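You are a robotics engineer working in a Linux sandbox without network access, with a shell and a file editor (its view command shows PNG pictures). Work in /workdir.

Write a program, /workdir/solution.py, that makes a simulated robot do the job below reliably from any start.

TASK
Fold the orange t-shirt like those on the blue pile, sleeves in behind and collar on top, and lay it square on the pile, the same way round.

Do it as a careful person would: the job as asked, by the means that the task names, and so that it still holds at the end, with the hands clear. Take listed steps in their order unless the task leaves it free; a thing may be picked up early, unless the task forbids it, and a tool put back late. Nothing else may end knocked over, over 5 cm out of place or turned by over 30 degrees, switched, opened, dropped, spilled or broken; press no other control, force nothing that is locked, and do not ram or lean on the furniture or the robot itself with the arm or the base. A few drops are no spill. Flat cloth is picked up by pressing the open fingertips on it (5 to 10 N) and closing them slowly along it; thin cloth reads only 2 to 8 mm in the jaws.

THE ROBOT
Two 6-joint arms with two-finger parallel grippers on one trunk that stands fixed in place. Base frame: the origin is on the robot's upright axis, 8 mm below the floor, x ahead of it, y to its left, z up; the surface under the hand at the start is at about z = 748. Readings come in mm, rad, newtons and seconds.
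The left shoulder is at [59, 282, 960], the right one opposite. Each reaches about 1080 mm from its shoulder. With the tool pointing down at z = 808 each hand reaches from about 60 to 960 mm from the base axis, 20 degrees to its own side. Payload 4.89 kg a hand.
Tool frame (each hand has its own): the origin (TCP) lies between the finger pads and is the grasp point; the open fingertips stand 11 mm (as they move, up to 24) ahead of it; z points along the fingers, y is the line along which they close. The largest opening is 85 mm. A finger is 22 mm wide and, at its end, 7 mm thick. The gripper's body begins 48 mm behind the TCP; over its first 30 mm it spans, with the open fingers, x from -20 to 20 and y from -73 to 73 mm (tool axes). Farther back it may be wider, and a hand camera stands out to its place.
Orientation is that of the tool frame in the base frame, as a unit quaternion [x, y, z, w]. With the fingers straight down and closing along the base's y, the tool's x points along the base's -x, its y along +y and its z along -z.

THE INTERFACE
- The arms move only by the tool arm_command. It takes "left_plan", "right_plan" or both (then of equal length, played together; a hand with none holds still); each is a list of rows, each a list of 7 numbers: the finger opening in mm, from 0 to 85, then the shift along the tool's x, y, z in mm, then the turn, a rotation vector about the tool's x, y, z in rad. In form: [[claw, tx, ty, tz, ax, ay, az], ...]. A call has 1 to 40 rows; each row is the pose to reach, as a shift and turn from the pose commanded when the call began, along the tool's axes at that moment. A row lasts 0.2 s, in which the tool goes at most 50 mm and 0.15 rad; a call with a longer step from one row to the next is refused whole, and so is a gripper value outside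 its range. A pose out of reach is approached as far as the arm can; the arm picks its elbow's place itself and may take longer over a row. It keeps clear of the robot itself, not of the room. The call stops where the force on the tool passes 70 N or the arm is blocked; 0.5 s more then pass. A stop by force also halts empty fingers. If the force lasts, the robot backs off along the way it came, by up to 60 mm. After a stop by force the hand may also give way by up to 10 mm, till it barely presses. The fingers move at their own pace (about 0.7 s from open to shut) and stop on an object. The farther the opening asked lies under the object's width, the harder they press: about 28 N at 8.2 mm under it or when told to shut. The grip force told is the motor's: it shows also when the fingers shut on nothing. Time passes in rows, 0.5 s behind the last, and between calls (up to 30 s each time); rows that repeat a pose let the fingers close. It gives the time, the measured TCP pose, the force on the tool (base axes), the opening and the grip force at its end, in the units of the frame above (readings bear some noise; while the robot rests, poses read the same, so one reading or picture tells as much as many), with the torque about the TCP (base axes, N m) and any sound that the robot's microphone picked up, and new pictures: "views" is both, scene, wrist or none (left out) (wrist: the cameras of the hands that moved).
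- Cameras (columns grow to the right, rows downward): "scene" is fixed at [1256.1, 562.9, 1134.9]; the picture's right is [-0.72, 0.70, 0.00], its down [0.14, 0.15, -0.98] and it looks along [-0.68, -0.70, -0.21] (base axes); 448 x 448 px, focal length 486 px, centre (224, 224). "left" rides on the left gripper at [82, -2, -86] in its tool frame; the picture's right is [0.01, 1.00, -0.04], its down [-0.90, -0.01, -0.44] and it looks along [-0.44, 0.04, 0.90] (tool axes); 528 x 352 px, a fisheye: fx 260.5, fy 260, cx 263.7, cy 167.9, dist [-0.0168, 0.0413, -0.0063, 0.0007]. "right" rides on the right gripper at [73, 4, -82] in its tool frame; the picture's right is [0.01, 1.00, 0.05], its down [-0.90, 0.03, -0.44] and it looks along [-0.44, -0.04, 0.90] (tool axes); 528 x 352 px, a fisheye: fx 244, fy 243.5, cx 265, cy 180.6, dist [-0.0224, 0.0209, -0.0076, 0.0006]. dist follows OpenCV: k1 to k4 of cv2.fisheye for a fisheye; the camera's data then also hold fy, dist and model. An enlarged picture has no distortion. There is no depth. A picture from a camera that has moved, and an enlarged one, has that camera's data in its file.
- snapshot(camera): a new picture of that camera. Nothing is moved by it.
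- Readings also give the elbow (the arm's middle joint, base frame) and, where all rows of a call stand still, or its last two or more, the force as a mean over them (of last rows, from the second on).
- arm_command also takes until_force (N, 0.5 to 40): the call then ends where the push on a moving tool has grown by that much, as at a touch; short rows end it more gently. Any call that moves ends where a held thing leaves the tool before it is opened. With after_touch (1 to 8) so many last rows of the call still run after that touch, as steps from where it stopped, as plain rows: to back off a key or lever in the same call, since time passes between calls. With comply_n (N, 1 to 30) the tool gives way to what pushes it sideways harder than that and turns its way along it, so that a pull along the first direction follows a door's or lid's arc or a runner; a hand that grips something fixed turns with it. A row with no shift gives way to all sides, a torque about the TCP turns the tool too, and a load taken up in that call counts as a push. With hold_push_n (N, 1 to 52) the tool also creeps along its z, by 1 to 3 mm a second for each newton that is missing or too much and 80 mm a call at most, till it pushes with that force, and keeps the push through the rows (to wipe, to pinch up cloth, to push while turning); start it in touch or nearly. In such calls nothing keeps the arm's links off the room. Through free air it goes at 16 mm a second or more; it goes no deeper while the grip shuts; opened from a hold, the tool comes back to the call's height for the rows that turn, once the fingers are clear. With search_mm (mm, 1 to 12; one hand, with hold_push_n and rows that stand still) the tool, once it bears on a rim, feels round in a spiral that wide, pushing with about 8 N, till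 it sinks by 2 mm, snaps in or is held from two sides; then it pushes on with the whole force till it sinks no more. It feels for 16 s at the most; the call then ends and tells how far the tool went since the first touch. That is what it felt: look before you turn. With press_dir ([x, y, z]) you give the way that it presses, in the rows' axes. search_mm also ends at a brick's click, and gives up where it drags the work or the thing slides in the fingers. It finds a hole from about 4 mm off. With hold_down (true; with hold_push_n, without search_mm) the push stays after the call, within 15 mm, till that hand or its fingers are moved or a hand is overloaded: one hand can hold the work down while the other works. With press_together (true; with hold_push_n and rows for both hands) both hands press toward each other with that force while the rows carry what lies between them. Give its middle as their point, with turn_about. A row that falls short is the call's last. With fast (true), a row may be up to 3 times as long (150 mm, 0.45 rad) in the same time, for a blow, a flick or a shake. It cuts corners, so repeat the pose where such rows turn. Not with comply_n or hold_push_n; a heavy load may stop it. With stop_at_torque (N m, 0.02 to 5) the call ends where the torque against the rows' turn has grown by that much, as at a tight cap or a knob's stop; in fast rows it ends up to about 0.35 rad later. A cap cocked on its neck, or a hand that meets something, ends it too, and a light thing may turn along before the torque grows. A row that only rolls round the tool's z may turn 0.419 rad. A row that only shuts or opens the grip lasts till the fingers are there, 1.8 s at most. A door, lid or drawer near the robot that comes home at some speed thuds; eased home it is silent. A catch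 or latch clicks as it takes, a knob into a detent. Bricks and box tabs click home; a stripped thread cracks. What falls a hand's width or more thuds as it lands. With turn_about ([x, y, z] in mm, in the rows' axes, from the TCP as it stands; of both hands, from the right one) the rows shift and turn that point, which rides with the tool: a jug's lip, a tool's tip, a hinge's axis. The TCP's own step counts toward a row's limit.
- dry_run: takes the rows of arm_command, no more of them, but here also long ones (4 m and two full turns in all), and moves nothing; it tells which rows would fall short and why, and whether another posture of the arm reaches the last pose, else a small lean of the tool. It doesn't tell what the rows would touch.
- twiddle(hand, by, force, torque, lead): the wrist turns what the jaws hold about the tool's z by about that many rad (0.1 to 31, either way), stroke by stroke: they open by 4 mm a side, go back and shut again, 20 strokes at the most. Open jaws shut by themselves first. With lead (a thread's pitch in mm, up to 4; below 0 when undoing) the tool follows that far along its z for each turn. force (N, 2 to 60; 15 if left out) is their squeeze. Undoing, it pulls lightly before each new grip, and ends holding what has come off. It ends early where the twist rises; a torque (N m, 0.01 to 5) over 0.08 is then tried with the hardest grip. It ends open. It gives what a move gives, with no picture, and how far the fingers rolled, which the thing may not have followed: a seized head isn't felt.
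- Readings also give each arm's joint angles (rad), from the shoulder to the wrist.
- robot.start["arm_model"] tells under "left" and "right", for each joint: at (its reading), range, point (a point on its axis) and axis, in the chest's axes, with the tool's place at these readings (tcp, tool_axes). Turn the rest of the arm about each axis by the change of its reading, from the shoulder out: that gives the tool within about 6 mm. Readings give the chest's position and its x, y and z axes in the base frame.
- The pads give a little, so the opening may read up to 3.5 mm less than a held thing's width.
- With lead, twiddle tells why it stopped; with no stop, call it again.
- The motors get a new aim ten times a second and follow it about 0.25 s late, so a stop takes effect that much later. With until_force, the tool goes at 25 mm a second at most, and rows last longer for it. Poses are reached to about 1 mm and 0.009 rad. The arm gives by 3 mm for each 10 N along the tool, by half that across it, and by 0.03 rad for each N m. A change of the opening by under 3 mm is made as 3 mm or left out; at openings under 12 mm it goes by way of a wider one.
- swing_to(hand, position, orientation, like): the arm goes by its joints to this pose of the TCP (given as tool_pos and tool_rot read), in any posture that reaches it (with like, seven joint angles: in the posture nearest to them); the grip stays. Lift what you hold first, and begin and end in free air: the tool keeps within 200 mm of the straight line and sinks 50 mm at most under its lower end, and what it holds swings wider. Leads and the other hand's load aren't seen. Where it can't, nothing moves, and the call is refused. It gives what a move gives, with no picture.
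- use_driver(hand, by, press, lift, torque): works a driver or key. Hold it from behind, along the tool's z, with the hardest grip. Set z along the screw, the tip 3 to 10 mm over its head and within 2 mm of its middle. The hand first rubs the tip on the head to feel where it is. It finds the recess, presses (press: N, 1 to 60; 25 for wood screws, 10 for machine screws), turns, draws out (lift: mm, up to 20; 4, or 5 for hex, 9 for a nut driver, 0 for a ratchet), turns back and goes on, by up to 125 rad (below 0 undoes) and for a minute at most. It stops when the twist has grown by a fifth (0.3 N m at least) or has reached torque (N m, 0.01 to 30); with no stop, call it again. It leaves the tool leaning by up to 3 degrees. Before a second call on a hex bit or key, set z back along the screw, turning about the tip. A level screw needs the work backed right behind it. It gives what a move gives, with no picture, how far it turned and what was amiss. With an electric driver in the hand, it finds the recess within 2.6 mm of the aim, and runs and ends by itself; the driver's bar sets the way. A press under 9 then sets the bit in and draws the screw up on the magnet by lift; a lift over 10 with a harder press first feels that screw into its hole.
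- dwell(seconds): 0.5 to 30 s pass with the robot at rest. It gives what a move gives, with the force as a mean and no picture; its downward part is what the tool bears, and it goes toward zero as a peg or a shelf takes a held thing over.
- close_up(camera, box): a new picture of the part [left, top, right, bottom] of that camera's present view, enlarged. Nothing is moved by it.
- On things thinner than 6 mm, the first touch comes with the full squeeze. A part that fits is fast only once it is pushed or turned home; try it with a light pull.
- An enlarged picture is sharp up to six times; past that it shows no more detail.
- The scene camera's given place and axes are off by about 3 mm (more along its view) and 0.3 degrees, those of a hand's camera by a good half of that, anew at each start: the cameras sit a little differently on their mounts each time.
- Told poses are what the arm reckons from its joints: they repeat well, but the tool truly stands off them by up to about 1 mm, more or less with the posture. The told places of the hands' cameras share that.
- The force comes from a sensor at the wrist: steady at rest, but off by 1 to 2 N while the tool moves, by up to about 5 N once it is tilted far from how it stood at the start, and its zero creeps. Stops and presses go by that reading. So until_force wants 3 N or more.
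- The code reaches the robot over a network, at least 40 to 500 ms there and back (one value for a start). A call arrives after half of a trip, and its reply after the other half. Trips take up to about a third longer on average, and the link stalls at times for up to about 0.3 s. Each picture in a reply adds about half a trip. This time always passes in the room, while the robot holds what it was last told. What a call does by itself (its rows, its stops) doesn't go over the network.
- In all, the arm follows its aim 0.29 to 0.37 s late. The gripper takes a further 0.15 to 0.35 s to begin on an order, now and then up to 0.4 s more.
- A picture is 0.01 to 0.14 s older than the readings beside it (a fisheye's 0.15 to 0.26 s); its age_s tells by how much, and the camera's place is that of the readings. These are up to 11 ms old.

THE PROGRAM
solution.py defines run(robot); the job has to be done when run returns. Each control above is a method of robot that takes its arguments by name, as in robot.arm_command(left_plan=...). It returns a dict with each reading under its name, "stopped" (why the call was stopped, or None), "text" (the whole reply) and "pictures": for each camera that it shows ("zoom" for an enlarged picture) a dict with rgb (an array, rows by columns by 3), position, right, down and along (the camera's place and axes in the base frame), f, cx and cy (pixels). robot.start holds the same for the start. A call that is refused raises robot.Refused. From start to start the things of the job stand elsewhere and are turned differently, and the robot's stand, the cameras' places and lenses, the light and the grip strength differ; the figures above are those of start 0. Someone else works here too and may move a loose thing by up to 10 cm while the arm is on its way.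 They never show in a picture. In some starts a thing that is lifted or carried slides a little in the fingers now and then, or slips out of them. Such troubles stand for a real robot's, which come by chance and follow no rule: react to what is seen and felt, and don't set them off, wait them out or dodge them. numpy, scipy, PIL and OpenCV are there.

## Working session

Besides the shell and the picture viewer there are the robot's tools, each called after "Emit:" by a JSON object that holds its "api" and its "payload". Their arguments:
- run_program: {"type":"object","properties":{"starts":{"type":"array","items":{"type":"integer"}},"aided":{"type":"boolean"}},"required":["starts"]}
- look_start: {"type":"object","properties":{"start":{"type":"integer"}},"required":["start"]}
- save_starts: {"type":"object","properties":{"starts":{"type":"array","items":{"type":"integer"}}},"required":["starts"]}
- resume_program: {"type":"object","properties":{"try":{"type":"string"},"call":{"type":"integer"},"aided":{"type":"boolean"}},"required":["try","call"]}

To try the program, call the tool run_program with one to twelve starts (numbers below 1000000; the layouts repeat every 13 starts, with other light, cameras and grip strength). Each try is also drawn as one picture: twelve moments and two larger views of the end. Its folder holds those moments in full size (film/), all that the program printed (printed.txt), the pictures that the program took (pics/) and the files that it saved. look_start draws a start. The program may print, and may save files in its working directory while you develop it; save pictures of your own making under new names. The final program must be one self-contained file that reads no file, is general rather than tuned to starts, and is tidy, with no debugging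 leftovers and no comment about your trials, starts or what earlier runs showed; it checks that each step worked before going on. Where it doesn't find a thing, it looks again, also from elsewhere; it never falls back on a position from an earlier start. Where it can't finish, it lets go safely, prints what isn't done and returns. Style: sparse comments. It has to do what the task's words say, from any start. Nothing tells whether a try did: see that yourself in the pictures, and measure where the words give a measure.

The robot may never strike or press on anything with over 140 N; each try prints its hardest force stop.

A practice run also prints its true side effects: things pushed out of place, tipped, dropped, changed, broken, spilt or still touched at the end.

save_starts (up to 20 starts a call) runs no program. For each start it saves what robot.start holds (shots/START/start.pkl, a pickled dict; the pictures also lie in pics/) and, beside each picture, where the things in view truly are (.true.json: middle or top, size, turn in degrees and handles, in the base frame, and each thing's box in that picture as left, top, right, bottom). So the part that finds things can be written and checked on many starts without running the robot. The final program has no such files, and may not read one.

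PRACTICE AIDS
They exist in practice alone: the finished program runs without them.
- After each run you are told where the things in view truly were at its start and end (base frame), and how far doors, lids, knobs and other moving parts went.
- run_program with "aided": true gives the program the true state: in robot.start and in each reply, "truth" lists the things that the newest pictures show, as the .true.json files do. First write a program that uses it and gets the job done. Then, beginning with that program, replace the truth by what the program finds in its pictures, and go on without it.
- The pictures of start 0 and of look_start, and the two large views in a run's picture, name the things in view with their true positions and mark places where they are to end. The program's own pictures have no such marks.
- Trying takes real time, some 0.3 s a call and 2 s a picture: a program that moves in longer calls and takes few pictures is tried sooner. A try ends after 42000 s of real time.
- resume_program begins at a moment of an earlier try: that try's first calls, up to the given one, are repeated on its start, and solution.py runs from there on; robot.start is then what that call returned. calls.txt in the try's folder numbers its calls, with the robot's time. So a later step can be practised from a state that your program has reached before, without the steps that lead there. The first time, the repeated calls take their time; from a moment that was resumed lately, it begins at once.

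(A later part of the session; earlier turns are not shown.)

```bash
cd /workdir && cat src/c_arms.py src/d_see.py
```

```text
Aim = namedtuple("Aim", "tip yaw claw lean dip", defaults=(None,) * 5)
LEANS = np.array(list(itertools.product((-0.2, 0, 0.14, 0.27, 0.39, 0.5, 0.6, 0.7, 0.9, 1.15),
                                        (-0.45, -0.2, 0, 0.2, 0.45))))
PINCH_LEANS = np.array(list(itertools.product(np.linspace(-0.72, 0.72, 13), (-0.07, 0, 0.07, 0.14))))


class Arms:
    """Moves the fingertips in the bench's frame and picks leans that keep the arms clear.

    A leg maps a hand to its Aim; it may also give "step" (mm a row) or "rows" (at least so many).
    An Aim with a dip is a pinch: its jaws roll only as far as that lean, which lowers the outer finger.
    """

    def __init__(self, robot, bench):
        self.robot, self.bench, self.reply = robot, bench, robot.start
        self.claw = {h: float(np.clip(self.opening(h), 0, 85)) for h in HANDS}
        self.sent = {h: self.measured(h) for h in HANDS}
        self.bias, self.margin = dict.fromkeys(HANDS, 0.0), -5.0

    def opening(self, hand):
        return self.reply[hand + "_opening"]

    def holds(self, hand):
        return self.claw[hand] == 0 and self.opening(hand) > 0.6

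    def force(self, hand):
        return np.array(self.reply[hand + "_ft_force"], float)

    def measured(self, hand):
        return np.array(self.reply[hand + "_tool_pos"], float), Rot.from_quat(self.reply[hand + "_tool_rot"])

    def now(self, hand):
        tcp, rot = self.sent[hand]
        axes = rot.as_matrix()
        lean = unit(axes[:2, 2]) * np.arccos(np.clip(-axes[2, 2], -1, 1))
        tip = tcp - tip_to_tcp(axes) - self.bias[hand] * UP
        ahead = heading(hand, tip)
        yaw = ahead + wrap(-(orient(ahead, lean).inv() * rot).as_rotvec()[2])
        return Aim(self.bench.local(tip), yaw - self.bench.angle, self.claw[hand], turned(lean, -self.bench.angle))

    def pose(self, hand, tip, yaw, lean):
        rot = orient(yaw + self.bench.angle, turned(np.asarray(lean, float), self.bench.angle))
        return self.bench.world(tip) + self.bias[hand] * UP + tip_to_tcp(rot.as_matrix()), rot

    def ahead(self, hand, p):
        return heading(hand, self.bench.world(xyz(p, 0.0))) - self.bench.angle

    def spare(self, hand, p):
        """How much farther than p the hand could reach on the bench."""
        return 1045.0 - norm((self.bench.world(xyz(p, 0.0)) - BASE[hand])[..., :2])

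    def shape(self, hand, tip, yaw, lean):
        tcp, rot = self.pose(hand, tip, yaw, lean)
        balls, excess = arm_shape(hand, tcp, rot.as_matrix())
        balls = self.bench.local(balls)
        return balls, excess + self.bench.intrusion(balls[..., 1:, :], RADII[1:])

    def postures(self, hand, aim):
        """The leans that serve the aim, each with the arm's balls, its fault and its effort."""
        effort = 0.0
        if aim.lean is not None:
            lean = np.array([aim.lean], float)
        elif aim.dip is None:
            lean = turned(LEANS, self.ahead(hand, aim.tip))
        else:
            roll = aim.dip @ left_of(towards(aim.yaw))
            lean = turned(PINCH_LEANS * [1, np.copysign(1, roll)] + [0, roll], aim.yaw)
            effort = 60 * PINCH_LEANS[:, 1] ** 2
        return lean, *self.shape(hand, aim.tip, aim.yaw, lean), effort + norm(lean) ** 2 * (1.0 if aim.tip[2] < 70 else 0.3)

    def cost(self, hand, aim):
        _, _, fault, effort = self.postures(hand, aim)
        return (2.0 * fault + effort).min()

    def waypoints(self, legs, at):
        points = []
        for leg in legs:
            goal = {}
            for h in HANDS:
                aim = leg.get(h, Aim())
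                goal[h] = Aim(*(a if b is None else b for a, b in zip(at[h][:3], aim)), *aim[3:])
            count = max(1, *(int(np.ceil(max(norm(goal[h].tip - at[h].tip) / 135,
                                             abs(goal[h].yaw - at[h].yaw) / 0.7))) for h in HANDS))
            for k in np.arange(1, count + 1) / count:
                points.append({**leg, **{h: Aim(at[h].tip + k * (goal[h].tip - at[h].tip),
                                                at[h].yaw + k * (goal[h].yaw - at[h].yaw), goal[h].claw,
                                                *goal[h][3:] if k == 1 else ()) for h in HANDS}})
            at = points[-1]
        return points

    def plan(self, legs, start=None):
        """The waypoints with their leans, the worst fault (mm) that remains on the way, and its cost."""
        start = start or {h: self.now(h) for h in HANDS}
        points = self.waypoints(legs, start)
        before, leans = start, [[np.array([start[h].lean], float) for h in HANDS]]
        total, steps, faults = np.zeros((1, 1)), [], []
        for point in points:
            options, balls, excess, effort, change = [], [], [], [], []
            for h, earlier in zip(HANDS, leans[-1]):
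                lean, shape, fault, strain = self.postures(h, point[h])
                way = norm(point[h].tip - before[h].tip) + 0.3 * norm(point[OTHER[h]].tip - before[OTHER[h]].tip)
                options.append(lean)
                balls.append(shape.reshape(-1, 3).astype(np.float32))
                excess.append(fault)
                effort.append(strain)
                change.append(norm(earlier[:, None] - lean) ** 2 * 150 / (way + 3))
            overlap = self.margin - self.gaps(*balls)
            fault = excess[0][:, None] + excess[1] + np.maximum(overlap, 0)
            first = total[:, None, :] + change[0][:, :, None]
            second = first.min(0)[:, :, None] + change[1][None]
            total = second.min(1) + effort[0][:, None] + effort[1] + 2.0 * fault + 0.015 * np.maximum(overlap + 20, 0)
            steps.append((first.argmin(0), second.argmin(1)))
            faults.append(fault)
            leans.append(options)
            before = point
        i, j = np.unravel_index(total.argmin(), total.shape)
        worst = 0.0
        for point, options, fault, (first, second) in list(zip(points, leans[1:], faults, steps))[::-1]:
            worst = max(worst, fault[i, j])
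            for h, lean in zip(HANDS, (options[0][i], options[1][j])):
                point[h] = point[h]._replace(lean=lean)
            j = second[i, j]
            i = first[i, j]
        return [start] + points, worst, total.min()

    @staticmethod
    def gaps(a, b):
        """The least room between the arms, for each posture of the one and of the other."""
        n = len(RADII)
        apart = np.sqrt(np.maximum((a * a).sum(1)[:, None] + (b * b).sum(1) - 2 * a @ b.T, 0))
        gap = (apart.reshape(len(a), -1, n) - RADII.astype(np.float32)).min(2)
        return (gap.reshape(-1, n, gap.shape[1]) - RADII[:, None]).min(1)

    def easiest(self, ways):
        """Of several lists of legs, the one that suits the arms best, or None if none is clear."""
        scored = [(cost, legs) for legs in ways for _, fault, cost in [self.plan(legs)] if fault < 6]
        return min(scored, key=lambda item: item[0])[1] if scored else None

    def rest(self, hand):
        """A place where an idle hand is out of the other's way."""
        for x, y in ((420, 470), (420, 400), (420, 330), (480, 280)):
            tip = xyz(self.bench.local(np.array([x, y * SIDE[hand], 0.0])), 330.0)
            if self.shape(hand, tip, self.ahead(hand, tip), [0.0, 0.0])[1] == 0:
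                break
        return Aim(tip, self.ahead(hand, tip))

    def move(self, *legs, then=(), step=45.0, tolerance=12.0, **options):
        """Goes along the legs, leaning so that those of then can follow."""
        points, fault, _ = self.plan([*legs, *({**leg, "later": True} for leg in then)])
        if fault > tolerance:
            raise Setback(f"the arms have no clear way, by {fault:.0f} mm")
        points, rows = [point for point in points if "later" not in point], []
            gap = min(self.gaps(*(self.shape(h, e[h].tip, e[h].yaw, e[h].lean)[0] for h in HANDS)).min() for e in (a, b))
            count, ways = b.get("rows", 1), []
            for h in HANDS:
                (p, r), (q, s) = (self.pose(h, e[h].tip, e[h].yaw, e[h].lean) for e in (a, b))
                ways.append(norm(q - p))
                count = max(count, norm(b[h].tip - a[h].tip) / b.get("step", step), (r.inv() * s).magnitude() / 0.135)
            # A row is cut short where one arm steps into the room that the other is just leaving.
            count = max(count, max(ways) / 46.5, min(ways) / max(gap - self.margin, 12))
            count = int(np.ceil(count - 1e-6))
            for k in np.arange(1, count + 1) / count:
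                rows.append({h: (*self.pose(h, *(a[h][i] + k * (b[h][i] - a[h][i]) for i in (0, 1, 3))), b[h].claw)
                             for h in HANDS})
        for first in range(0, len(rows), 40):
            if not self.send(rows[first:first + 40], options):
                return False
        return True

    def send(self, rows, options):
        """Plays the rows. False where a touch that was asked for ended them."""
        plans = {}
        for h in HANDS:
            origin, back = self.sent[h][0], self.sent[h][1].inv()
            plan = np.array([[c, *back.apply(p - origin), *(back * r).as_rotvec()] for p, r, c in (row[h] for row in rows)])
            if np.abs(plan - [self.claw[h], 0, 0, 0, 0, 0, 0]).max() > 1e-3 or (h == "right" and not plans):
                plans[h + "_plan"] = plan.tolist()
        self.reply = self.robot.arm_command(**plans, **options)
        why, text = self.reply["stopped"], self.reply["text"]
        if not why and "out of reach" in text and max(norm(rows[-1][h][0] - self.measured(h)[0]) for h in HANDS) > 7:
            why = "a pose is out of reach"
            self.margin += 7.0 * ("the other arm" in text)
        for h in HANDS:
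            (p, r, claw), (q, s) = rows[-1][h], self.measured(h)
            if why:
                self.sent[h] = (q, s)
                shut = 0 in (self.claw[h], *(row[h][2] for row in rows)) and self.opening(h) < 14
                self.claw[h] = 0.0 if shut else float(np.clip(self.opening(h), 0, 85))
            else:
                pull = 0.5 if h + "_plan" in plans and self.bench.local(q)[2] > 60 and not self.holds(h) else 0.0
                self.sent[h] = (p + pull * (q - p), r * Rot.from_rotvec(pull * (r.inv() * s).as_rotvec()))
                self.claw[h] = claw
        if why and not ("until_force" in options and "as much as was asked" in why):
            raise Setback(why)
        return not why


# ---------------------------------------------------------------- seeing

class Grid:
    """A raster over the bench: rows run away from the front edge (u), columns to the left (v)."""

    def __init__(self, low, high, cell):
        self.low, self.cell = np.array(low, float), cell
        self.points = np.stack(np.meshgrid(*(np.arange(a, b, cell) for a, b in zip(low, high)), indexing="ij"), -1)
        self.shape = self.points.shape[:2]

    def sample(self, image, points, order=1):
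        index = (np.asarray(points)[..., :2] - self.low) / self.cell
        values = ndimage.map_coordinates(image, index.reshape(-1, 2).T, order=order, mode="nearest")
        return values.reshape(index.shape[:-1])

    def depth(self, mask):
        """The distance inside the mask's outline, negative outside."""
        inside, outside = (cv2.distanceTransform(m.astype(np.uint8), cv2.DIST_L2, 5) for m in (mask, ~mask))
        return (np.minimum(inside, 1e3) - np.minimum(outside, 1e3)) * self.cell

    def outline(self, mask):
        """Points round the mask, 3 mm apart, counterclockwise."""
        loops = cv2.findContours(mask.astype(np.uint8), cv2.RETR_EXTERNAL, cv2.CHAIN_APPROX_NONE)[0]
        loop = max(loops, key=cv2.contourArea)[:, 0, ::-1] * self.cell + self.low
        return resample(ndimage.gaussian_filter1d(loop, 1.5, axis=0, mode="wrap"), 3.0)


def resample(loop, spacing):
    if (left_of(loop) * np.roll(loop, -1, 0)).sum() < 0:
        loop = loop[::-1]
    loop = np.vstack([loop, loop[:1]])
    way = np.r_[0, np.cumsum(norm(np.diff(loop, axis=0)))]
    at = np.linspace(0, way[-1], max(8, int(way[-1] / spacing)), endpoint=False)
    return np.stack([np.interp(at, way, c) for c in loop.T], -1)


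def blur(image, sigma):
    return cv2.GaussianBlur(image.astype(np.float32), (0, 0), sigma)


def warmth(rgb):
    return (rgb[..., 0] - rgb[..., 2]) / (rgb[..., 0] + rgb[..., 2] + 12.0)


def largest(mask):
    labels, count = ndimage.label(mask)
    if not count:
        return mask
    return ndimage.binary_fill_holes(labels == 1 + np.bincount(labels.ravel())[1:].argmax())


def patch(tint, seen, cell, share):
    """The largest patch whose tint stands out from the bench's."""
    ground = np.median(tint[seen])
    level = blur(np.where(seen, tint, ground), 22 / cell)
    core = largest(level > (ground + 2 * level.max()) / 3)
    away = ndimage.distance_transform_edt(~core) * cell
    around = seen & (away < 90) & (tint < (ground + level.max()) / 2)
    if level.max() < ground + 0.1 or not around.any():
        return np.zeros_like(seen)
    ground = np.median(tint[around])
    mask = seen & (tint > ground + share * (np.median(tint[core]) - ground))
    mask = ndimage.binary_opening(mask, iterations=2)
    return largest(ndimage.binary_propagation(core & mask, mask=mask))


class Bench:
    """The bench's frame (u from its front edge inward, v to the left, height over it) and what stands on it."""

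    def __init__(self):
        self.origin, self.angle = np.array([0.0, 0.0, 748.0]), 0.0
        self.grid = Grid((-200, -760), (640, 760), 2.0)
        self.clutter = np.zeros(self.grid.shape, bool)
        self.pile = self.end = None
        self.skyline = {}
        self.room, self.lane, self.lane_width = None, 0.0, 0.0

    def world(self, p):
        p = np.asarray(p, float)
        return xyz(turned(p[..., :2], self.angle), p[..., 2]) + self.origin

    def local(self, p):
        p = p - self.origin
        return xyz(turned(p[..., :2], -self.angle), p[..., 2])

    def from_above(self, pic, grid, height):
        """The picture laid on a level plane, and where the hand's own fingers leave that plane in view."""
        points = self.world(xyz(grid.points, height))
        px = project(pic, points).astype(np.float32)
        rows, columns = pic["rgb"].shape[:2]
        ray = points - pic["position"]
        seen = ((px > 1) & (px < [columns - 2, rows - 2])).all(-1) & (unit(ray) @ pic["along"] > 0.5)
        eye, ray = (pic["position"] - pic["tcp"]) @ pic["axes"], ray @ pic["axes"]
        _, y, z = np.moveaxis(eye + ray * (13 - eye[0]) / np.minimum(ray[..., :1], -1e-3), -1, 0)
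        seen &= (z > 27 - pic["opening"] / 9) | (abs(y) > pic["opening"] / 2 + 20 + np.maximum(-5 - z, 0))
        return cv2.remap(pic["rgb"], px[..., 0], px[..., 1], cv2.INTER_LINEAR).astype(np.float32), seen

    def map_obstacles(self):
        grid = self.grid
        labels, count = ndimage.label(self.clutter)
        tall = np.r_[0, np.minimum(np.sqrt(np.bincount(labels.ravel())[1:]) * grid.cell * 0.8, 100)][labels]
        tall[self.pile.inside(grid.points) > -5] = self.pile.height
        self.room = -grid.depth(tall > 0)
        u, v = grid.points[:, 0, 0], grid.points[0, :, 1]
        free = np.where(abs(v) < 130, self.room[(u > 0) & (u < 420)].min(0), -1e3)
        self.lane, self.lane_width = v[free.argmax()], max(2 * free.max(), 300.0)
        for radius in np.unique(RADII):
            disc = cv2.getStructuringElement(cv2.MORPH_ELLIPSE, (int(0.8 * radius) | 1,) * 2)
            self.skyline[radius] = cv2.dilate(tall.astype(np.uint8), disc)

    def intrusion(self, balls, radii):
        """How deep the balls reach into the bench, the things on it, or the space beyond the pile."""
        u, v, z = np.moveaxis(balls, -1, 0)
        floor = np.zeros_like(z)
        if self.skyline:
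            floor = np.stack([self.grid.sample(self.skyline[r], balls[..., k, :], 0) for k, r in enumerate(radii)], -1)
        depth = np.minimum(floor + 10.0 + radii - z, u + radii + 10)
        if self.end:
            aside, before = np.sign(self.end) * (self.end - v), -55 - u
            apart = np.where((aside > 0) & (before > 0), np.hypot(aside, before), np.maximum(aside, before))
            depth = np.maximum(depth, radii - apart)
        return np.maximum(depth.max(-1), 0)


def find_edge(views, grid):
    """The bench's front edge, a long line between warm floor and grey top: its normal's angle and offset."""
    spots, slopes = [], []
    for rgb, seen in views:
        slope = -np.stack(np.gradient(blur(warmth(rgb), 1.5)), -1)
        size, way = norm(slope), unit(slope) * grid.cell
        crest = (size > 0.012) & ndimage.binary_erosion(seen, iterations=6)
        for k in (1, -1):
            crest &= size >= grid.sample(size, grid.points + k * way)
        spots.append(grid.points[crest])
        slopes.append(unit(slope[crest]))
    spots, slopes = np.vstack(spots), np.vstack(slopes)
    best = (0, 0.0, 0.0)
    for angle in np.arange(-1.2, 1.2, 0.01):
        votes, bins = np.histogram(spots[slopes @ towards(angle) > 0.95] @ towards(angle), np.arange(-100, 1100, 4))
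        votes = np.convolve(votes, [1, 1, 1], "same")
        best = max(best, (votes.max(), angle, bins[votes.argmax()] + 2.0))
    votes, angle, offset = best
    if votes * grid.cell < 400:
        return None
    for band in (12, 7):
        line = spots[(abs(spots @ towards(angle) - offset) < band) & (slopes @ towards(angle) > 0.9)]
        angle += wrap(bearing(np.linalg.eigh(np.cov(line.T))[1][:, 0]) - angle, np.pi)
        offset = line.mean(0) @ towards(angle)
    return angle, offset


def find_clutter(rgb, region, cell):
    light = np.log(blur(rgb, 1.2) + 30)
    sharp = np.sqrt(sum(g ** 2 for g in np.gradient(light, axis=(0, 1)))).max(-1)
    mask = ndimage.binary_fill_holes(ndimage.binary_closing((sharp > 0.05) & region, iterations=3))
    labels, _ = ndimage.label(mask)
    return mask & (np.bincount(labels.ravel())[labels] * cell ** 2 > 700)


class Oblong(namedtuple("Oblong", "middle angle size height")):
    """A folded shirt: angle points to its collar, size is (length, width)."""

    def own(self, points):
        return turned(points - self.middle, -self.angle)

    def place(self, points):
        return turned(np.asarray(points, float), self.angle) + self.middle

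    def inside(self, points):
        return (self.size / 2 - abs(self.own(points))).min(-1)


def fit_oblong(outline, height):
    """Squares up on the straight sides; the collar is the end with the notch."""
    sides = unit(np.roll(outline, -6, 0) - np.roll(outline, 6, 0))
    angle = np.angle(np.exp(4j * bearing(sides)).sum()) / 4
    for _ in range(3):
        off = wrap(bearing(sides) - angle, np.pi / 2)
        angle += off[abs(off) < max(0.15, np.median(abs(off)))].mean()

    def notch(a):
        p = turned(outline, -a)
        p = p - (p.max(0) + p.min(0)) / 2
        return p[:, 0].max() - p[(p[:, 0] > 0) & (abs(p[:, 1]) < 20), 0].mean()

    angle = wrap(max(angle + np.arange(4) * np.pi / 2, key=notch))
    p = turned(outline, -angle)
    return Oblong(turned((p.max(0) + p.min(0)) / 2, angle), angle, np.ptp(p, axis=0), height)
```

```bash
cd /workdir && cat src/e_shirt.py src/f_eyes.py
```

```text
# ---------------------------------------------------------------- the shirt

# Half the outline of a flat t-shirt: (toward the collar, to the side) from between the collar's tips.
LENGTH, BODY = 438.0, 158.0
PROFILE = np.array([(-13, 0), (-12, 30), (0, 49), (-46, 135), (-112, 235), (-188, 197), (-176, BODY), (-LENGTH, BODY)])
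PATTERN = resample(np.vstack([PROFILE, PROFILE[:0:-1] * [1, -1]]), 3.0)
HEM, WAIST = PATTERN[:, 0] < 2 - LENGTH, PATTERN[:, 0] < -240
SHOULDERS = (PATTERN[:, 0] > -60) & (abs(PATTERN[:, 1]) > 55)
TRUNK = np.array([(a, b) for a in np.linspace(25 - LENGTH, -65, 12) for b in (-132, -66, 0, 66, 132)])


def normals(loop, reach=3):
    return -left_of(unit(np.roll(loop, -reach, 0) - np.roll(loop, reach, 0)))


def filled(grid, loop):
    corners = np.round((loop - grid.low) / grid.cell)[:, ::-1].astype(np.int32)
    return cv2.fillPoly(np.zeros(grid.shape, np.uint8), [corners], 1) > 0


def cloth_mask(rgb, seen):
    """The orange patch in a raster of 1 mm, with its washed-out highlights."""
    tint = blur(warmth(rgb), 1.2)
    core = patch(tint, seen, 1.0, 0.5)
    away = ndimage.distance_transform_edt(~core)
    bare = seen & (away > 14)
    if not core.any() or not bare.any():
        return core
    usual = np.median(tint[bare & (away < 60)])
    bare &= abs(tint - usual) < 0.12
    washed = seen & (blur(rgb[..., 0], 1.2) > 249) & (tint > 1.3 * max(usual, 0) + 0.012) & (away < 120)
    tint -= (blur(tint * bare, 25) + 1e-3 * usual) / (blur(bare, 25) + 1e-3)
    faint = seen & (tint > 0.06) & (away < 40)
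    mask = faint & (tint > 0.45 * ndimage.maximum_filter(tint * seen, 11))
    glare = ndimage.binary_opening(ndimage.binary_erosion(faint, iterations=2) & ~core, iterations=2)
    glare = ndimage.binary_dilation(glare & (rgb[..., 0] > np.median(rgb[core][:, 0])), iterations=2)
    washed = ndimage.binary_opening(washed, iterations=5)
    mask = ndimage.binary_opening(ndimage.binary_closing(mask | core | glare | washed, iterations=4), iterations=2)
    return largest(blur(ndimage.binary_propagation(core, mask=mask), 2) > 0.5)


class Frame(namedtuple("Frame", "origin angle")):
    def own(self, points):
        return turned(points - self.origin, -self.angle)

    def place(self, points):
        return turned(np.asarray(points, float), self.angle) + self.origin


class Sight:
    """The shirt's silhouette on the bench."""

    def __init__(self, grid, mask, views=()):
        self.grid, self.mask, self.views, self.depth = grid, mask, views, grid.depth(mask)
        self.outline = grid.outline(mask)
        self.normals = normals(self.outline)
        self.cut = self.outline[:, 0] < 11
        self.tree = cKDTree(np.c_[self.outline, 22 * self.normals][~self.cut])
        self.cloth = grid.points[::8, ::8][mask[::8, ::8]]
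        self.middle, self.area = self.cloth.mean(0), mask.sum() * grid.cell ** 2

    def inside(self, points):
        return self.grid.sample(self.depth, points)

    def snap(self, point, inset):
        """The nearest place that lies so far inside the outline."""
        ring = self.grid.points[abs(self.depth - min(inset, self.depth.max())) < 0.8]
        return ring[norm(ring - point).argmin()]

    def nearest(self, frame, points, facing):
        """For points of a pattern, how far the like-facing outline is, and where."""
        apart, index = self.tree.query(np.c_[frame.place(points), 22 * turned(facing, frame.angle)])
        return apart, self.tree.data[index, :2]

    def align(self, frame, points, facing):
        for slack in (20, 14, 10, 8, 7, 7):
            apart, seen = self.nearest(frame, points, facing)
            placed, way = frame.place(points), turned(facing, frame.angle)
            pivot = placed.mean(0)
            terms = np.c_[way, (left_of(placed - pivot) * way).sum(1) / 100]
            weighted = terms.T / (1 + (apart / slack) ** 2) ** 2
            du, dv, turn = np.linalg.solve(weighted @ terms + np.eye(3), weighted @ ((seen - placed) * way).sum(1))
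            frame = Frame(pivot + [du, dv] + turned(frame.origin - pivot, turn / 100), wrap(frame.angle + turn / 100))
        return frame

    def fit(self, pattern, leeway=np.pi):
        """Where the pattern shares the most outline with the silhouette, its collar about toward the robot."""
        facing, sheet = normals(pattern), Grid((-700, -500), (300, 500), 5.0)
        beyond = -sheet.depth(filled(sheet, pattern))
        seen, seen_facing = self.outline[~self.cut][::3], self.normals[~self.cut][::3]
        guesses = []
        for angle in np.pi + np.arange(-leeway, leeway, 0.105):
            i, j = np.nonzero(seen_facing @ turned(facing[::3], angle).T > 0.95)
            origins = seen[i] - turned(pattern[::3], angle)[j]
            votes, us, vs = np.histogram2d(*origins.T, bins=[np.arange(c - 700, c + 700, 10) for c in self.middle])
            votes = blur(votes, 1.0)
            for k, m in np.argwhere((votes == ndimage.maximum_filter(votes, 7)) & (votes > 0.7 * votes.max())):
                guesses.append((votes[k, m], us[k] + 5, vs[m] + 5, angle))

        def merit(frame):
            shared = 3 * np.exp(-(self.nearest(frame, pattern, facing)[0] / 10) ** 2).sum()
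            return shared - self.area * np.clip(sheet.sample(beyond, frame.own(self.cloth)) / 20, 0, 1).mean() / 60

        frames = [self.align(Frame(np.array([u, v]), angle), pattern[::2], facing[::2])
                  for _, u, v, angle in sorted(guesses)[-40:]]
        return max(frames, key=merit)

    def match(self, frame, part=slice(None)):
        """The share of that part of the flat shirt's outline which the silhouette follows."""
        points, facing = PATTERN[part], normals(PATTERN)[part]
        return np.mean(self.nearest(self.align(frame, points, facing), points, facing)[0] < 12)

    def extent(self, frame, start, way):
        """How far the cloth reaches along a line in the frame."""
        steps = np.arange(300.0)
        return np.argmax(self.inside(frame.place(np.array(start) + steps[:, None] * np.array(way))) < 0) - 0.5

    def edges(self, frame, stations):
        """How far the cloth reaches to either side of the frame's axis at these places along it."""
        return {side: np.array([self.extent(frame, (a, 0), (0, side)) for a in stations]) for side in (1, -1)}

    def hem(self, frame):
        """The middle of the hem's edge, in the frame."""
        a = 90 - LENGTH - np.median([self.extent(frame, (90 - LENGTH, b), (-1, 0)) for b in range(-60, 61, 20)])
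        edges = self.edges(frame, a + np.array([30, 45, 60]))
        return np.array([a, np.median(edges[1] - edges[-1]) / 2])

    def spine(self, half, sides):
        """The frame that runs from the hem to the collar of a shirt whose sides are folded in to that half width."""
        beyond = np.max([-half + 0 * PATTERN[:, 1], *(side * PATTERN[:, 1] - half for side in sides)], 0)
        frame = self.fit(resample(PATTERN[beyond < 0], 3.0), 1.0)
        top = ~WAIST & (beyond < -8)
        collar = self.align(frame, PATTERN[top], normals(PATTERN)[top]).place([-15, 0])
        hem = self.hem(frame)
        if len(sides) == 1:
            hem[1] = sides[0] * (np.median(self.edges(frame, hem[0] + np.array([30, 60, 90]))[sides[0]]) - half)
        along = unit(collar - frame.place(hem))
        return Frame(collar + 15 * along, bearing(along))

    def neckline(self, frame):
        """How plainly a front neckline shows below the collar: the step in brightness that runs all round it."""
        fan = towards(np.pi + np.linspace(-1.25, 1.25, 36))[:, None] * np.arange(14.0, 70.0)[:, None]
        points = frame.place(fan + [-30, 0])
        steps = []
        for rgb, _ in self.views:
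            light = blur(np.log(self.grid.sample(rgb[..., 1], points) + 10), 1.0)
            rise = (light[:, 4:] - light[:, :-4]) * (self.inside(points) > 5)[:, 4:]
            steps.append(np.percentile(abs(rise).max(1), 30))
        return np.mean(steps)

    def oblong(self, angle):
        """The rectangle round the folded shirt, whose collar points about along the angle."""
        angle += wrap(fit_oblong(self.outline, 0.0).angle - angle, np.pi / 2)
        p = turned(self.outline, -angle)
        return Oblong(turned((p.max(0) + p.min(0)) / 2, angle), angle, np.ptp(p, axis=0), 0.0)

    def tips(self):
        """The two ends of the silhouette, the one farther from the bench's edge first."""
        apart = norm(self.outline[:, None] - self.outline)
        ends = self.outline[list(np.unravel_index(apart.argmax(), apart.shape))]
        return ends[np.argsort(-ends[:, 0])]


class Eyes:
    def __init__(self, robot, arms, bench):
        self.robot, self.arms, self.bench = robot, arms, bench
        self.posts = {}

    def picture(self, hand, wide=None, points=None):
        """A hand camera's picture or, given its wide one, an enlargement that holds the points."""
        if wide is None:
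            pic = self.robot.snapshot(camera=hand)["pictures"][hand]
        else:
            px = project(wide, self.bench.world(points))
            frame = np.array(wide["rgb"].shape[1::-1])
            half = np.clip(np.ptp(px, axis=0).max() / 2 + 10, 30, frame.min() / 2)
            middle = np.clip((px.max(0) + px.min(0)) / 2, half, frame - half)
            box = [int(round(c)) for c in (*(middle - half), *(middle + half))]
            pic = self.robot.close_up(camera=hand, box=box)["pictures"]["zoom"]
        tcp, rot = self.arms.measured(hand)
        return {**pic, "tcp": tcp, "axes": rot.as_matrix(), "opening": self.arms.opening(hand)}

    def post(self, hand, wish, far):
        """The reachable place nearest to the wish from which the camera sees the bench as far as u = far."""
        shifts = np.array(list(itertools.product(range(-360, 121, 30), range(-300, 301, 50), [0])), float)
        for tip in wish + shifts[np.argsort(norm(shifts))]:
            pitch = 0.0
            for _ in range(4):
                eye = tip[[0, 2]] + turned(np.array([-80.0, 108.0]), pitch)
                pitch = max(0.0, np.arctan2(far - eye[0], eye[1]) - 0.53)
            if self.arms.shape(hand, tip, 0.0, [pitch, 0.0])[1] == 0:
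                return Aim(tip, 0.0, 85.0, np.array([pitch, 0.0]))
        raise Setback("there is no place to look from")

    def overview(self, grid):
        pics = [self.picture(h) for h in HANDS]
        return pics, [self.bench.from_above(pic, grid, 0.0) for pic in pics]

    def patches(self, views, sign):
        """The orange (sign 1) or blue (sign -1) patch in each view."""
        grid = self.bench.grid
        top = (grid.points[..., 0] > 8) & (grid.points[..., 0] < 560)
        return [patch(sign * blur(warmth(rgb), 1), seen & top, grid.cell, 0.3 - 0.1 * sign) for rgb, seen in views]

    def common(self, masks):
        both = np.all(masks, 0)
        mask = both if both.sum() * self.bench.grid.cell ** 2 > 8000 else max(masks, key=np.sum)
        return mask if mask.sum() * self.bench.grid.cell ** 2 > 8000 else None

    def find_bench(self):
        arms, bench, grid = self.arms, self.bench, self.bench.grid
        floor = Grid((250, -700), (1150, 700), 2.5)
        arms.move({h: Aim(xyz(arms.now(h).tip, max(arms.now(h).tip[2], 330.0))) for h in HANDS}, tolerance=40)
        for x, pitch, yaw in ((500, 0.25, 0.0), (440, 0.1, 0.4), (520, 0.4, -0.4)):
            bench.origin, bench.angle = np.array([0.0, 0.0, bench.origin[2]]), 0.0
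            arms.move({h: Aim(np.array([x, 160 * SIDE[h], 540.0]), yaw, 85.0, pitch * towards(yaw)) for h in HANDS},
                      tolerance=40)
            pics, views = self.overview(floor)
            edge = find_edge(views, floor)
            if edge is None:
                continue
            bench.origin, bench.angle = xyz(edge[1] * towards(edge[0]), bench.origin[2]), edge[0]
            views = [bench.from_above(pic, grid, 25.0) for pic in pics]
            shirt, pile = (self.common(self.patches(views, sign)) for sign in (1, -1))
            if shirt is not None and pile is not None:
                break
        else:
            raise Setback("the bench with the orange shirt and the blue pile is not to be seen")
        shift = np.array([0.0, grid.points[shirt][:, 1].mean()])
        bench.origin = bench.world(xyz(shift, 0.0))
        bench.pile = fit_oblong(grid.outline(pile) - shift, 55.0)
        bench.end = bench.pile.middle[1] + 243 * np.sign(bench.pile.middle[1])
        self.posts = {h: self.post(h, np.array([40.0, 150 * SIDE[h], 530.0]), 560) for h in HANDS}
        self.feel_bench(self.scan()[1])
        arms.move(self.posts)
        edge = find_edge(self.overview(grid)[1], grid)
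        if edge and abs(edge[1]) < 40:
            bench.origin, bench.angle = bench.world(xyz(edge[1] * towards(edge[0]), 0.0)), bench.angle + edge[0]
        self.look_at_pile()
        self.feel_pile()
        self.look_at_pile()

    def feel(self, hand, spot, high, low):
        arms, yaw = self.arms, self.arms.ahead(hand, spot)
        arms.move({hand: Aim(xyz(spot, high + 90), yaw, 0.0), OTHER[hand]: arms.rest(OTHER[hand])},
                  {hand: Aim(xyz(spot, high))})
        if arms.move({hand: Aim(xyz(spot, low), lean=arms.now(hand).lean)}, step=2.5, tolerance=60, until_force=3.0):
            raise Setback("nothing was felt under the hand")
        height = arms.now(hand).tip[2]
        arms.move({hand: Aim(xyz(spot, high + 110))})
        return height

    def feel_bench(self, shirt):
        arms, bench, grid = self.arms, self.bench, self.bench.grid
        bare = np.minimum.reduce([bench.room - 20, -grid.depth(shirt), 1.5 * grid.points[..., 0]])
        heights = {}
        for h in HANDS:
            merit = np.minimum(bare, 70) + 0.3 * np.minimum(arms.spare(h, grid.points), 140) - 0.05 * norm(grid.points)
            heights[h] = self.feel(h, grid.points.reshape(-1, 2)[merit.argmax()], 35.0, -50.0)
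        mean = np.mean(list(heights.values()))
        bench.origin = bench.origin + mean * UP
        arms.bias = {h: heights[h] - mean for h in HANDS}
        self.posts = {h: self.post(h, np.array([40.0, 150 * SIDE[h], 530.0]), 560) for h in HANDS}

    def pile_hand(self):
        return max(HANDS, key=lambda h: self.arms.spare(h, self.bench.pile.place([90, 0])))

    def feel_pile(self):
        bench = self.bench
        bench.pile = bench.pile._replace(height=self.feel(self.pile_hand(), bench.pile.middle, 110.0, 5.0))

    def scan(self):
        """Looks from both posts, brings the map of the bench up to date and finds the orange patch."""
        bench, grid = self.bench, self.bench.grid
        self.arms.move(self.posts, tolerance=25)
        pics, views = self.overview(grid)
        oranges, blues = self.patches(views, 1), self.patches(views, -1)
        if self.common(oranges) is None:
            raise Setback("the orange shirt is not to be seen on the bench")
        clear = (grid.depth(np.any(oranges + blues, 0)) < -22) & (grid.points[..., 0] > 14)
        clear &= ndimage.binary_erosion(views[0][1] & views[1][1], iterations=5)
        found = [find_clutter(rgb, clear, grid.cell) for rgb, _ in views]
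        bench.clutter = np.where(clear, ndimage.binary_opening(np.all(found, 0), iterations=6), bench.clutter)
        bench.map_obstacles()
        return pics, np.any(oranges, 0)

    def look(self, height=5.0):
        bench = self.bench
        pics, rough = self.scan()
        rim = bench.grid.outline(bench.grid.depth(rough) > -70)
        grid = Grid((-10, rim[:, 1].mean() - 400), (610, rim[:, 1].mean() + 400), 1.0)
        self.robot.dwell(seconds=2.5)  # lets the exposure follow
        return self.silhouette(grid, [bench.from_above(self.picture(h, wide, xyz(rim, 0.0)), grid, height)
                                      for h, wide in zip(HANDS, pics)])

    def glance(self, middle):
        """What the cameras see of the cloth round that place from where the hands are at work."""
        grid = Grid(middle - 190, middle + 190, 1.0)
        return self.silhouette(grid, [self.bench.from_above(self.picture(h), grid, 6.0) for h in HANDS])

    @staticmethod
    def silhouette(grid, views):
        depth = 0.0
        for rgb, seen in views:
            mask = cloth_mask(rgb, seen & (grid.points[..., 0] > 6))
            blinded = ~mask & (blur(rgb.min(-1), 2) > 243)
            depth = depth + seen * np.where(blinded, 0.15, 1.0) * np.clip(grid.depth(mask), -30, 30)
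        mask = largest(depth > 0)
        if mask.sum() < 8000:
            raise Setback("the orange shirt is not to be seen")
        return Sight(grid, mask, views)

    def view_pile(self, lift):
        pile, hand = self.bench.pile, self.pile_hand()
        self.arms.move({hand: self.post(hand, xyz(pile.middle + [10, 0], 400.0), pile.middle[0] + 230),
                        OTHER[hand]: self.arms.rest(OTHER[hand])})
        grid = Grid(pile.middle - 260, pile.middle + 260, 1.0)
        self.robot.dwell(seconds=1.5)
        return grid, *self.bench.from_above(self.picture(hand), grid, pile.height + lift)

    def look_at_pile(self):
        bench = self.bench
        for _ in range(3):
            grid, rgb, seen = self.view_pile(-5.0)
            mask = patch(-blur(warmth(rgb), 1), seen & (grid.points[..., 0] > 0), grid.cell, 0.5)
            if mask.sum() < 8000:
                raise Setback("the blue pile is not to be seen")
            before, bench.pile = bench.pile, fit_oblong(grid.outline(mask), bench.pile.height)
            bench.map_obstacles()
            if norm(bench.pile.middle - before.middle) < 35:
                break
```

```bash
cd /workdir && cat src/g_cloth.py
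```

```text
# ---------------------------------------------------------------- handling cloth

HOVER, HANG, PINCH, JAWS, INSET = 100.0, 480.0, 0.5, 26.0, 12.0
CLIMB = ((320, 40), (200, 95), (120, 115), (70, 112), (30, 78), (8, 38), (0, 16))  # (way to go, height over the pile)
SAG = 0.06  # by this angle a folded shirt that hangs from its side sags toward its collar


def at(spots, height, **more):
    return {**{h: Aim(xyz(p, height)) for h, p in spots.items()}, **more}


def shifted(leg, by, up=0.0):
    return {k: aim._replace(tip=aim.tip + xyz(by, up)) if k in HANDS else aim for k, aim in leg.items()}


def raised(leg, by):
    return shifted(leg, np.zeros(2), by)


def arc(start, end, height, drag=0.0):
    """The path of an edge that is turned over from start to end; in rising it draws the cloth back by drag."""
    t = np.pi * np.array([[0.31 if drag else 0.25], [0.38], [0.5], [0.62], [0.75], [0.88], [1.0]])
    span, back = end - start, drag * unit(start - end)
    bow = np.c_[start + back + span * (1 - np.cos(t)) / 2, np.maximum(height * t / np.pi, 0.41 * norm(span) * np.sin(t))]
    return np.vstack([xyz(start, PINCH), xyz(start + 0.04 * span + 0.3 * back, 0.15 * norm(span)), bow])


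class Hands:
    def __init__(self, arms, bench):
        self.arms, self.bench, self.hanging = arms, bench, False

    def approaches(self, spots, inward, opening=JAWS, dip=0.12, slack=np.pi / 2, height=PINCH):
        """Ways to set open jaws on the spots, if possible so that they close across the cloth's edge."""
        arms, choices = self.arms, []
        for h, p in spots.items():
            ahead = arms.ahead(h, p)
            choices.append([])
            for square in bearing(inward[h]) + np.array([0.5, -0.5]) * np.pi:
                aims = [(Aim(xyz(p, height), ahead + wrap(square + off - ahead), opening, None, dip * inward[h]), off)
                        for off in np.linspace(-slack, slack, 9)]
                choices[-1].append(min(aims, key=lambda item: arms.cost(h, item[0]) + 2 * item[1] ** 2)[0])
        idle = {h: arms.rest(h) for h in HANDS if h not in spots}
        return [[{**{h: Aim(a.tip + HOVER * UP, a.yaw, opening) for h, a in zip(spots, aims)}, **idle},
                 {h: a._replace(tip=xyz(a.tip, 28.0)) for h, a in zip(spots, aims)},
                 {**dict(zip(spots, aims)), "step": 7}] for aims in itertools.product(*choices)]

    def touch(self, hand):
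        """Lowers the hand till it bears on the cloth, and tells the height."""
        now = self.arms.now(hand)
        self.arms.move({**{h: self.arms.now(h) for h in HANDS}, hand: now._replace(tip=xyz(now.tip, -4.0 - now.claw / 8))},
                       step=4.0, until_force=3.5, tolerance=30)
        return self.arms.now(hand).tip[2]

    def jaws(self, hands, opening):
        self.arms.move({h: self.arms.now(h)._replace(claw=opening if h in hands else None) for h in HANDS}, tolerance=30)

    def pinch(self, legs, least=0.6):
        """Plays the approach with which the legs begin and shuts the jaws, anew if they hold too little."""
        arms, hands = self.arms, [h for h in HANDS if h in legs[1]]
        arms.move(*legs[:3], then=legs[3:])
        self.jaws(hands, 0.0)
        for h in hands:
            if arms.opening(h) <= least:
                still, dip = {k: arms.now(k) for k in HANDS}, legs[2][h].dip
                again = still[h]._replace(claw=legs[0][h].claw + 12, lean=still[h].lean - 0.6 * dip)
                arms.move(*({**still, h: again._replace(tip=again.tip + xyz(8 * unit(dip), z)), "rows": 4} for z in (20, -1)))
                self.jaws([h], 0.0)
        return all(arms.holds(h) for h in hands)

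    def check(self, hands):
        for h in hands:
            if not self.arms.holds(h):
                raise Setback(f"the {h} hand holds no cloth")

    def let_go(self, wipes, opening=JAWS):
        """Opens, and strokes the pinched edge flat along the wipes."""
        arms = self.arms
        tips = {h: arms.now(h).tip for h in wipes}
        self.jaws(wipes, opening)
        ends = {h: tips[h] + xyz(wipes[h], 0.0) for h in wipes}
        arms.move({**{h: Aim(p) for h, p in ends.items()}, "step": 10}, {h: Aim(p + 90 * UP) for h, p in ends.items()},
                  tolerance=30)

    def reach(self, tracks):
        """The reach that is to spare when each hand takes one of the two tracks."""
        return max(min(self.arms.spare(h, t).min() for h, t in zip(hands, tracks)) for hands in (HANDS, HANDS[::-1]))

    def plan_fold(self, paths, **pinch):
        """The legs that pinch where the two paths begin and follow them."""
        ways = []
        for hands in (HANDS, HANDS[::-1]):
            tracks = dict(zip(hands, paths))
            if min(self.arms.spare(h, path).min() for h, path in tracks.items()) > 0:
                spots = {h: path[0, :2] for h, path in tracks.items()}
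                carry = [{**{h: Aim(p) for h, p in zip(hands, points)}, "step": 22} for points in zip(*paths)]
                inward = {h: unit((path[-1] - path[-3])[:2]) for h, path in tracks.items()}
                ways += [down + carry[1:] for down in self.approaches(spots, inward, **pinch)]
        return self.arms.easiest(ways)

    def fold(self, legs, wipe, drift=lambda: np.zeros(2), least=0.6):
        """Plays a planned fold, following the drift of the cloth below. False if it had to be taken back."""
        arms = self.arms
        onward = {h: unit((legs[-1][h].tip - legs[-3][h].tip)[:2]) for h in HANDS}
        if not self.pinch(legs, least):
            self.let_go({h: 0 * onward[h] for h in HANDS})
            return False
        arms.move(*legs[3:7], then=legs[7:])
        if not all(arms.holds(h) for h in HANDS):
            arms.move(legs[4], legs[3], raised(legs[2], 10.0))
            self.let_go({h: -wipe * onward[h] for h in HANDS})
            return False
        shift = drift()
        if shift @ onward["left"] > 5 and arms.plan([shifted(leg, shift) for leg in legs[7:]])[1] > 3:
            arms.move(shifted(legs[4], -(shift @ onward["left"] + 5) * onward["left"]), legs[6], then=legs[7:])
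            shift = drift()
        arms.move(*(shifted(leg, k * shift) for k, leg in zip((0.5, 0.9, 1, 1), legs[7:])), tolerance=30)
        self.let_go({h: wipe * onward[h] for h in HANDS})
        return True

    def plan_slide(self, spots, before, after, opening=JAWS):
        """Ways to press open fingertips on the spots and slide the cloth from one frame to the other."""
        turn = after.angle - before.angle
        frames = [Frame(before.origin + k * (after.origin - before.origin), before.angle + k * turn)
                  for k in np.linspace(0, 1, 2 + int(abs(turn) / 0.25))[1:]]
        across = {h: towards(self.arms.ahead(h, p) + (np.pi - turn) / 2) for h, p in spots.items()}
        return [down + [{**{h: Aim(xyz(f.place(before.own(p)), PINCH), down[0][h].yaw + f.angle - before.angle)
                            for h, p in spots.items()}, "step": 18} for f in frames]
                for down in self.approaches(spots, across, opening, dip=0.0)]

    def slide(self, legs, thickness=0.0):
        arms = self.arms
        hands = [h for h in HANDS if h in legs[1]]
        arms.move(legs[0], raised(legs[1], thickness), then=legs[2:])
        heights = {h: self.touch(h) - 2.0 for h in hands}
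        arms.move(*({**leg, **{h: leg[h]._replace(tip=xyz(leg[h].tip, heights[h])) for h in hands}} for leg in legs[2:]),
                  {h: Aim(xyz(legs[-1][h].tip, HOVER + 20)) for h in hands})

    def pat(self, frame, spots, floor=0.0):
        """Presses the cloth flat with open fingertips at the spots (along, across, height) of the frame."""
        arms = self.arms
        tips = [xyz(frame.place(spot[:2]), floor + spot[2]) for spot in spots]
        ways = [down[:1] + [{h: Aim(tip + z * UP), "step": step} for tip in tips for z, step in ((50, 45), (0, 12), (50, 30))]
                + [{h: Aim(tips[-1] + HOVER * UP)}] for h in HANDS
                for down in self.approaches({h: tips[0][:2]}, {h: left_of(towards(frame.angle))}, 45.0, 0.0, height=floor + 8)]
        legs = arms.easiest(ways)
        if legs:
            arms.move(*legs)

    def abreast(self, u, height, width, **more):
        """Both hands astride the lane; u may differ between them."""
        u, width = np.broadcast_to(u, 2), min(width, self.bench.lane_width - 100)
        half = np.sqrt(width ** 2 - (u[0] - u[1]) ** 2) / 2
        return at({h: [u[k], self.bench.lane + SIDE[h] * half] for k, h in enumerate(HANDS)}, height, **more)

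    def plan_hold(self, grips, inward):
        """The legs that pinch the two grips and hang the shirt up by them."""
        line = grips["left"] - grips["right"]
        turn = wrap(np.pi / 2 - bearing(line))
        top = self.abreast(40.0, HANG, max(norm(line) - 30, 150.0), step=36)
        return self.arms.easiest([down + [{**top, **{h: top[h]._replace(yaw=down[0][h].yaw + turn) for h in HANDS}}]
                                  for down in self.approaches(grips, inward)])

    def hold_up(self, legs, widest):
        """Lifts the shirt and draws it taut between the hands; tells how far apart they are to stay."""
        arms = self.arms
        self.pinch(legs)
        self.check(HANDS)
        self.hanging = True
        arms.move(*legs[3:])
        self.check(HANDS)
        apart = self.abreast(40.0, HANG, widest, step=3)
        slack = arms.move({**apart, **{h: apart[h]._replace(lean=arms.now(h).lean) for h in HANDS}},
                          until_force=3.5, tolerance=40)
        width = norm(arms.now("left").tip - arms.now("right").tip) - (0 if slack else 14)
        arms.move(self.abreast(30.0, HANG, width))
        self.check(HANDS)
        return width

    def lay_out(self, width, goal):
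        """Draws the hanging shirt over the bench's edge, which smooths it, till the hands are at u = goal."""
        arms, lane = self.arms, self.bench.lane
        us = np.arange(goal, 100.0, -5.0)
        far = np.array([us[np.argmax(arms.spare(h, np.c_[us, 0 * us + lane + SIDE[h] * width / 2]) > 22)] for h in HANDS])
        far = np.minimum(far, far.min() + np.clip(2 * (goal - far.min() - 140), 0, 0.4 * width))
        arms.move(self.abreast(-80.0, HANG - 60, width), self.abreast(-80.0, 100.0, width),
                  self.abreast(50.0, 40.0, width, step=30), self.abreast(far.min() - 20, 30.0, width, step=30),
                  self.abreast(far, 12.0, width, step=20))
        self.check(HANDS)
        self.hanging = False
        long = HANDS[int(arms.spare("right", [goal, lane]) > arms.spare("left", [goal, lane]))]
        rest, overhangs = goal - far.mean(), goal - far.mean() > 150
        wipe = np.array([16.0, 0.0])
        self.let_go({h: wipe for h in ([long] if overhangs else HANDS)})
        if rest > 30:
            spot = np.array([far.mean() - 45, lane])
            idle = {} if overhangs else {OTHER[long]: arms.rest(OTHER[long])}
            arms.move({long: Aim(xyz(spot, HOVER), arms.ahead(long, spot), 50.0), **idle}, at({long: spot}, 30.0))
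            height = self.touch(long) - 2.0
            arms.move({long: arms.now(long)._replace(tip=xyz(spot, height))})
            if overhangs:
                self.let_go({OTHER[long]: wipe})
            arms.move({**at({long: spot + [rest, 0]}, height, step=20)}, at({long: spot + [rest, 0]}, HOVER))

    def single_pulls(self, sight):
        """Pulls by one hand, which the cloth trails: the spots pressed, the cloth's frames, and the effort."""
        spread = norm(sight.cloth - sight.middle).mean() ** 2
        for spot in (sight.snap(p, 35.0) for p in sight.outline[::22]):
            for off in (0.0, -0.3, 0.3, -0.6, 0.6):
                way, angle = turned(unit(spot - sight.middle), off), 0.0
                creasing = max(1.0, np.ptp(sight.outline @ left_of(way)) / 230) ** 2
                for length in range(25, 200, 25):
                    arm = turned(spot - sight.middle, angle)
                    angle += 25 * left_of(arm) @ way / (spread + arm @ arm)
                    after = Frame(spot + length * way, angle)
                    hand = max(HANDS, key=lambda h: self.arms.spare(h, [spot, after.origin]).min())
                    yield [{hand: spot}], Frame(spot, 0.0), after, creasing * (0.1 * length + 15 * abs(off))

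    def double_pulls(self, sight):
        """The same for both hands, at two places along the leading edge."""
        inner = sight.cloth[sight.inside(sight.cloth) > 30]
        for way in towards(np.arange(16) * np.pi / 8):
            across = (inner - sight.middle) @ left_of(way)
            ends = [[inner[np.argmax(inner @ way - 4 * abs(across - k * end))] for k in (0.7, 0.5, 0.3)]
                    for end in (across.max(), across.min())]
            pairs = sorted(itertools.product(*ends), key=lambda pair: -norm(pair[0] - pair[1]))
            spots = [dict(zip(hands, pair)) for pair in pairs for hands in (HANDS, HANDS[::-1]) if norm(pair[0] - pair[1]) > 150]
            for length, bend in itertools.product(range(25, 200, 25), (0.0, -1.0, 1.0)):
                after = Frame(sight.middle + length * way, bend * length / 800)
                yield spots, Frame(sight.middle, 0.0), after, (0.1 + 0.05 * abs(bend)) * length

    def bring(self, sight, frame, lack, works, thickness=0.0):
        """Pulls the shirt over free bench to where its frame lacks least and, if possible, the next step works."""
        arms, bench, rim, options = self.arms, self.bench, sight.outline[::8], []
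        room = min(8.0, bench.grid.sample(bench.room, rim).min())
        for choices, before, after, effort in itertools.chain(self.single_pulls(sight), self.double_pulls(sight)):
            def carried(p):
                return after.place(before.own(p))

            moved = carried(rim)
            if bench.grid.sample(bench.room, moved).min() < room or moved[:, 0].min() < -20 or moved[:, 0].max() > 570:
                continue
            choices = [spots for spots in choices if all(min(p[0], carried(p)[0]) > 25 and arms.spare(h, [p, carried(p)]).min() > 20
                                                         for h, p in spots.items())]
            if choices:
                goal = Frame(carried(frame.origin), frame.angle + after.angle)
                options.append((lack(goal) + effort, goal, choices[:4], before, after))
        options = sorted(options, key=lambda option: option[0])[:30]
        for _, _, choices, before, after in itertools.chain((option for option in options if works(option[1])), options):
            for spots in choices:
                legs = arms.easiest(self.plan_slide(spots, before, after, 50.0))
                if legs:
                    return self.slide(legs, thickness)
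        raise Setback("the shirt cannot be pulled into reach")

    def swivel(self, sight, angle):
        """Turns the spread shirt on the bench under both hands, as much of the angle as one stroke allows."""
        before = Frame(sight.middle, 0.0)
        rim = [sight.snap(sight.middle + 150 * towards(a), 45.0) for a in np.arange(12) * np.pi / 6]
        for most in (1.1, 0.8, 0.5):
            after = Frame(np.array([235.0, self.bench.lane]), np.clip(angle, -most, most))
            pairs = [(rim[k], rim[(k + n) % 12]) for k in range(12) for n in (4, 6, 8)]
            pairs = [dict(zip(HANDS, pair)) for pair in sorted(pairs, key=lambda pair: -norm(pair[0] - pair[1]))]
            for spots in pairs:
                if all(self.arms.spare(h, [p, after.place(before.own(p))]).min() > 25 for h, p in spots.items()):
                    legs = self.arms.easiest(self.plan_slide(spots, before, after))
                    if legs:
                        return self.slide(legs)
        raise Setback("the shirt cannot be turned")

    def plan_stack(self, packet, grip, inset, goal):
        """The legs that draw the folded shirt up on the pile by its side: steeply, so as not to push the pile along."""
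        pile, side, spot = self.bench.pile, np.sign(grip[1]), packet.place(grip)
        angle = pile.angle + SAG * side
        inward, back = (-side * left_of(towards(a)) for a in (packet.angle, angle))
        ways = []
        for h in HANDS:
            downs = self.approaches({h: spot}, {h: inward}, 2 * inset + 14, 0.28, 0.0)
            for (hover, *down), pitch, roll in itertools.product(downs, np.arange(-0.15, 0.7, 0.15), (-0.2, 0, 0.25, 0.45)):
                down = [{**leg, h: leg[h]._replace(lean=pitch * towards(packet.angle) + leg[h].dip)} for leg in down]
                climb = [Aim(xyz(goal + d * back, pile.height + z), hover[h].yaw + wrap(angle - packet.angle),
                             lean=pitch * towards(angle) - roll * (1 - d / CLIMB[0][0]) * back)
                         for d, z in CLIMB if d < (spot - goal) @ back]
                ways.append([hover, *down, *({h: aim, "step": 16} for aim in climb)])
        return self.arms.easiest(ways)

    def stack(self, legs):
        arms, hand = self.arms, next(h for h in HANDS if h in legs[1])
        self.pinch(legs)
        self.check([hand])
        arms.move(*legs[3:-5], then=legs[-5:])
        self.check([hand])
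        arms.move(*legs[-5:])
        self.let_go({hand: 12 * unit((legs[-1][hand].tip - legs[-3][hand].tip)[:2])}, 40.0)

    def put_down(self):
        """Lays what the hands still hold along the front of the bench, and lets go."""
        arms, lane = self.arms, self.bench.lane
        tips = {h: arms.now(h).tip for h in HANDS}
        holding = [h for h in HANDS if self.hanging and arms.holds(h)]
        if len(holding) == 1:
            h, = holding
            arms.move({k: Aim(xyz(tips[k], HANG if k == h else max(tips[k][2], 250.0))) for k in HANDS}, tolerance=40)
            arms.move({**at({h: [130, lane]}, 560.0), OTHER[h]: arms.rest(OTHER[h])},
                      *(at({h: [130, lane + SIDE[h] * v]}, z, step=30) for v, z in ((-190, 540), (220, 90), (250, 15))),
                      tolerance=40)
        elif holding:
            width = norm(tips["left"] - tips["right"])
            arms.move(self.abreast(40.0, HANG, width), self.abreast(150.0, 20.0, width), tolerance=40)
        self.hanging = False
        low = [h for h in HANDS if arms.claw[h] == 0 or arms.now(h).tip[2] < 60]
        if low:
            self.let_go({h: np.zeros(2) for h in low}, 40.0)
```

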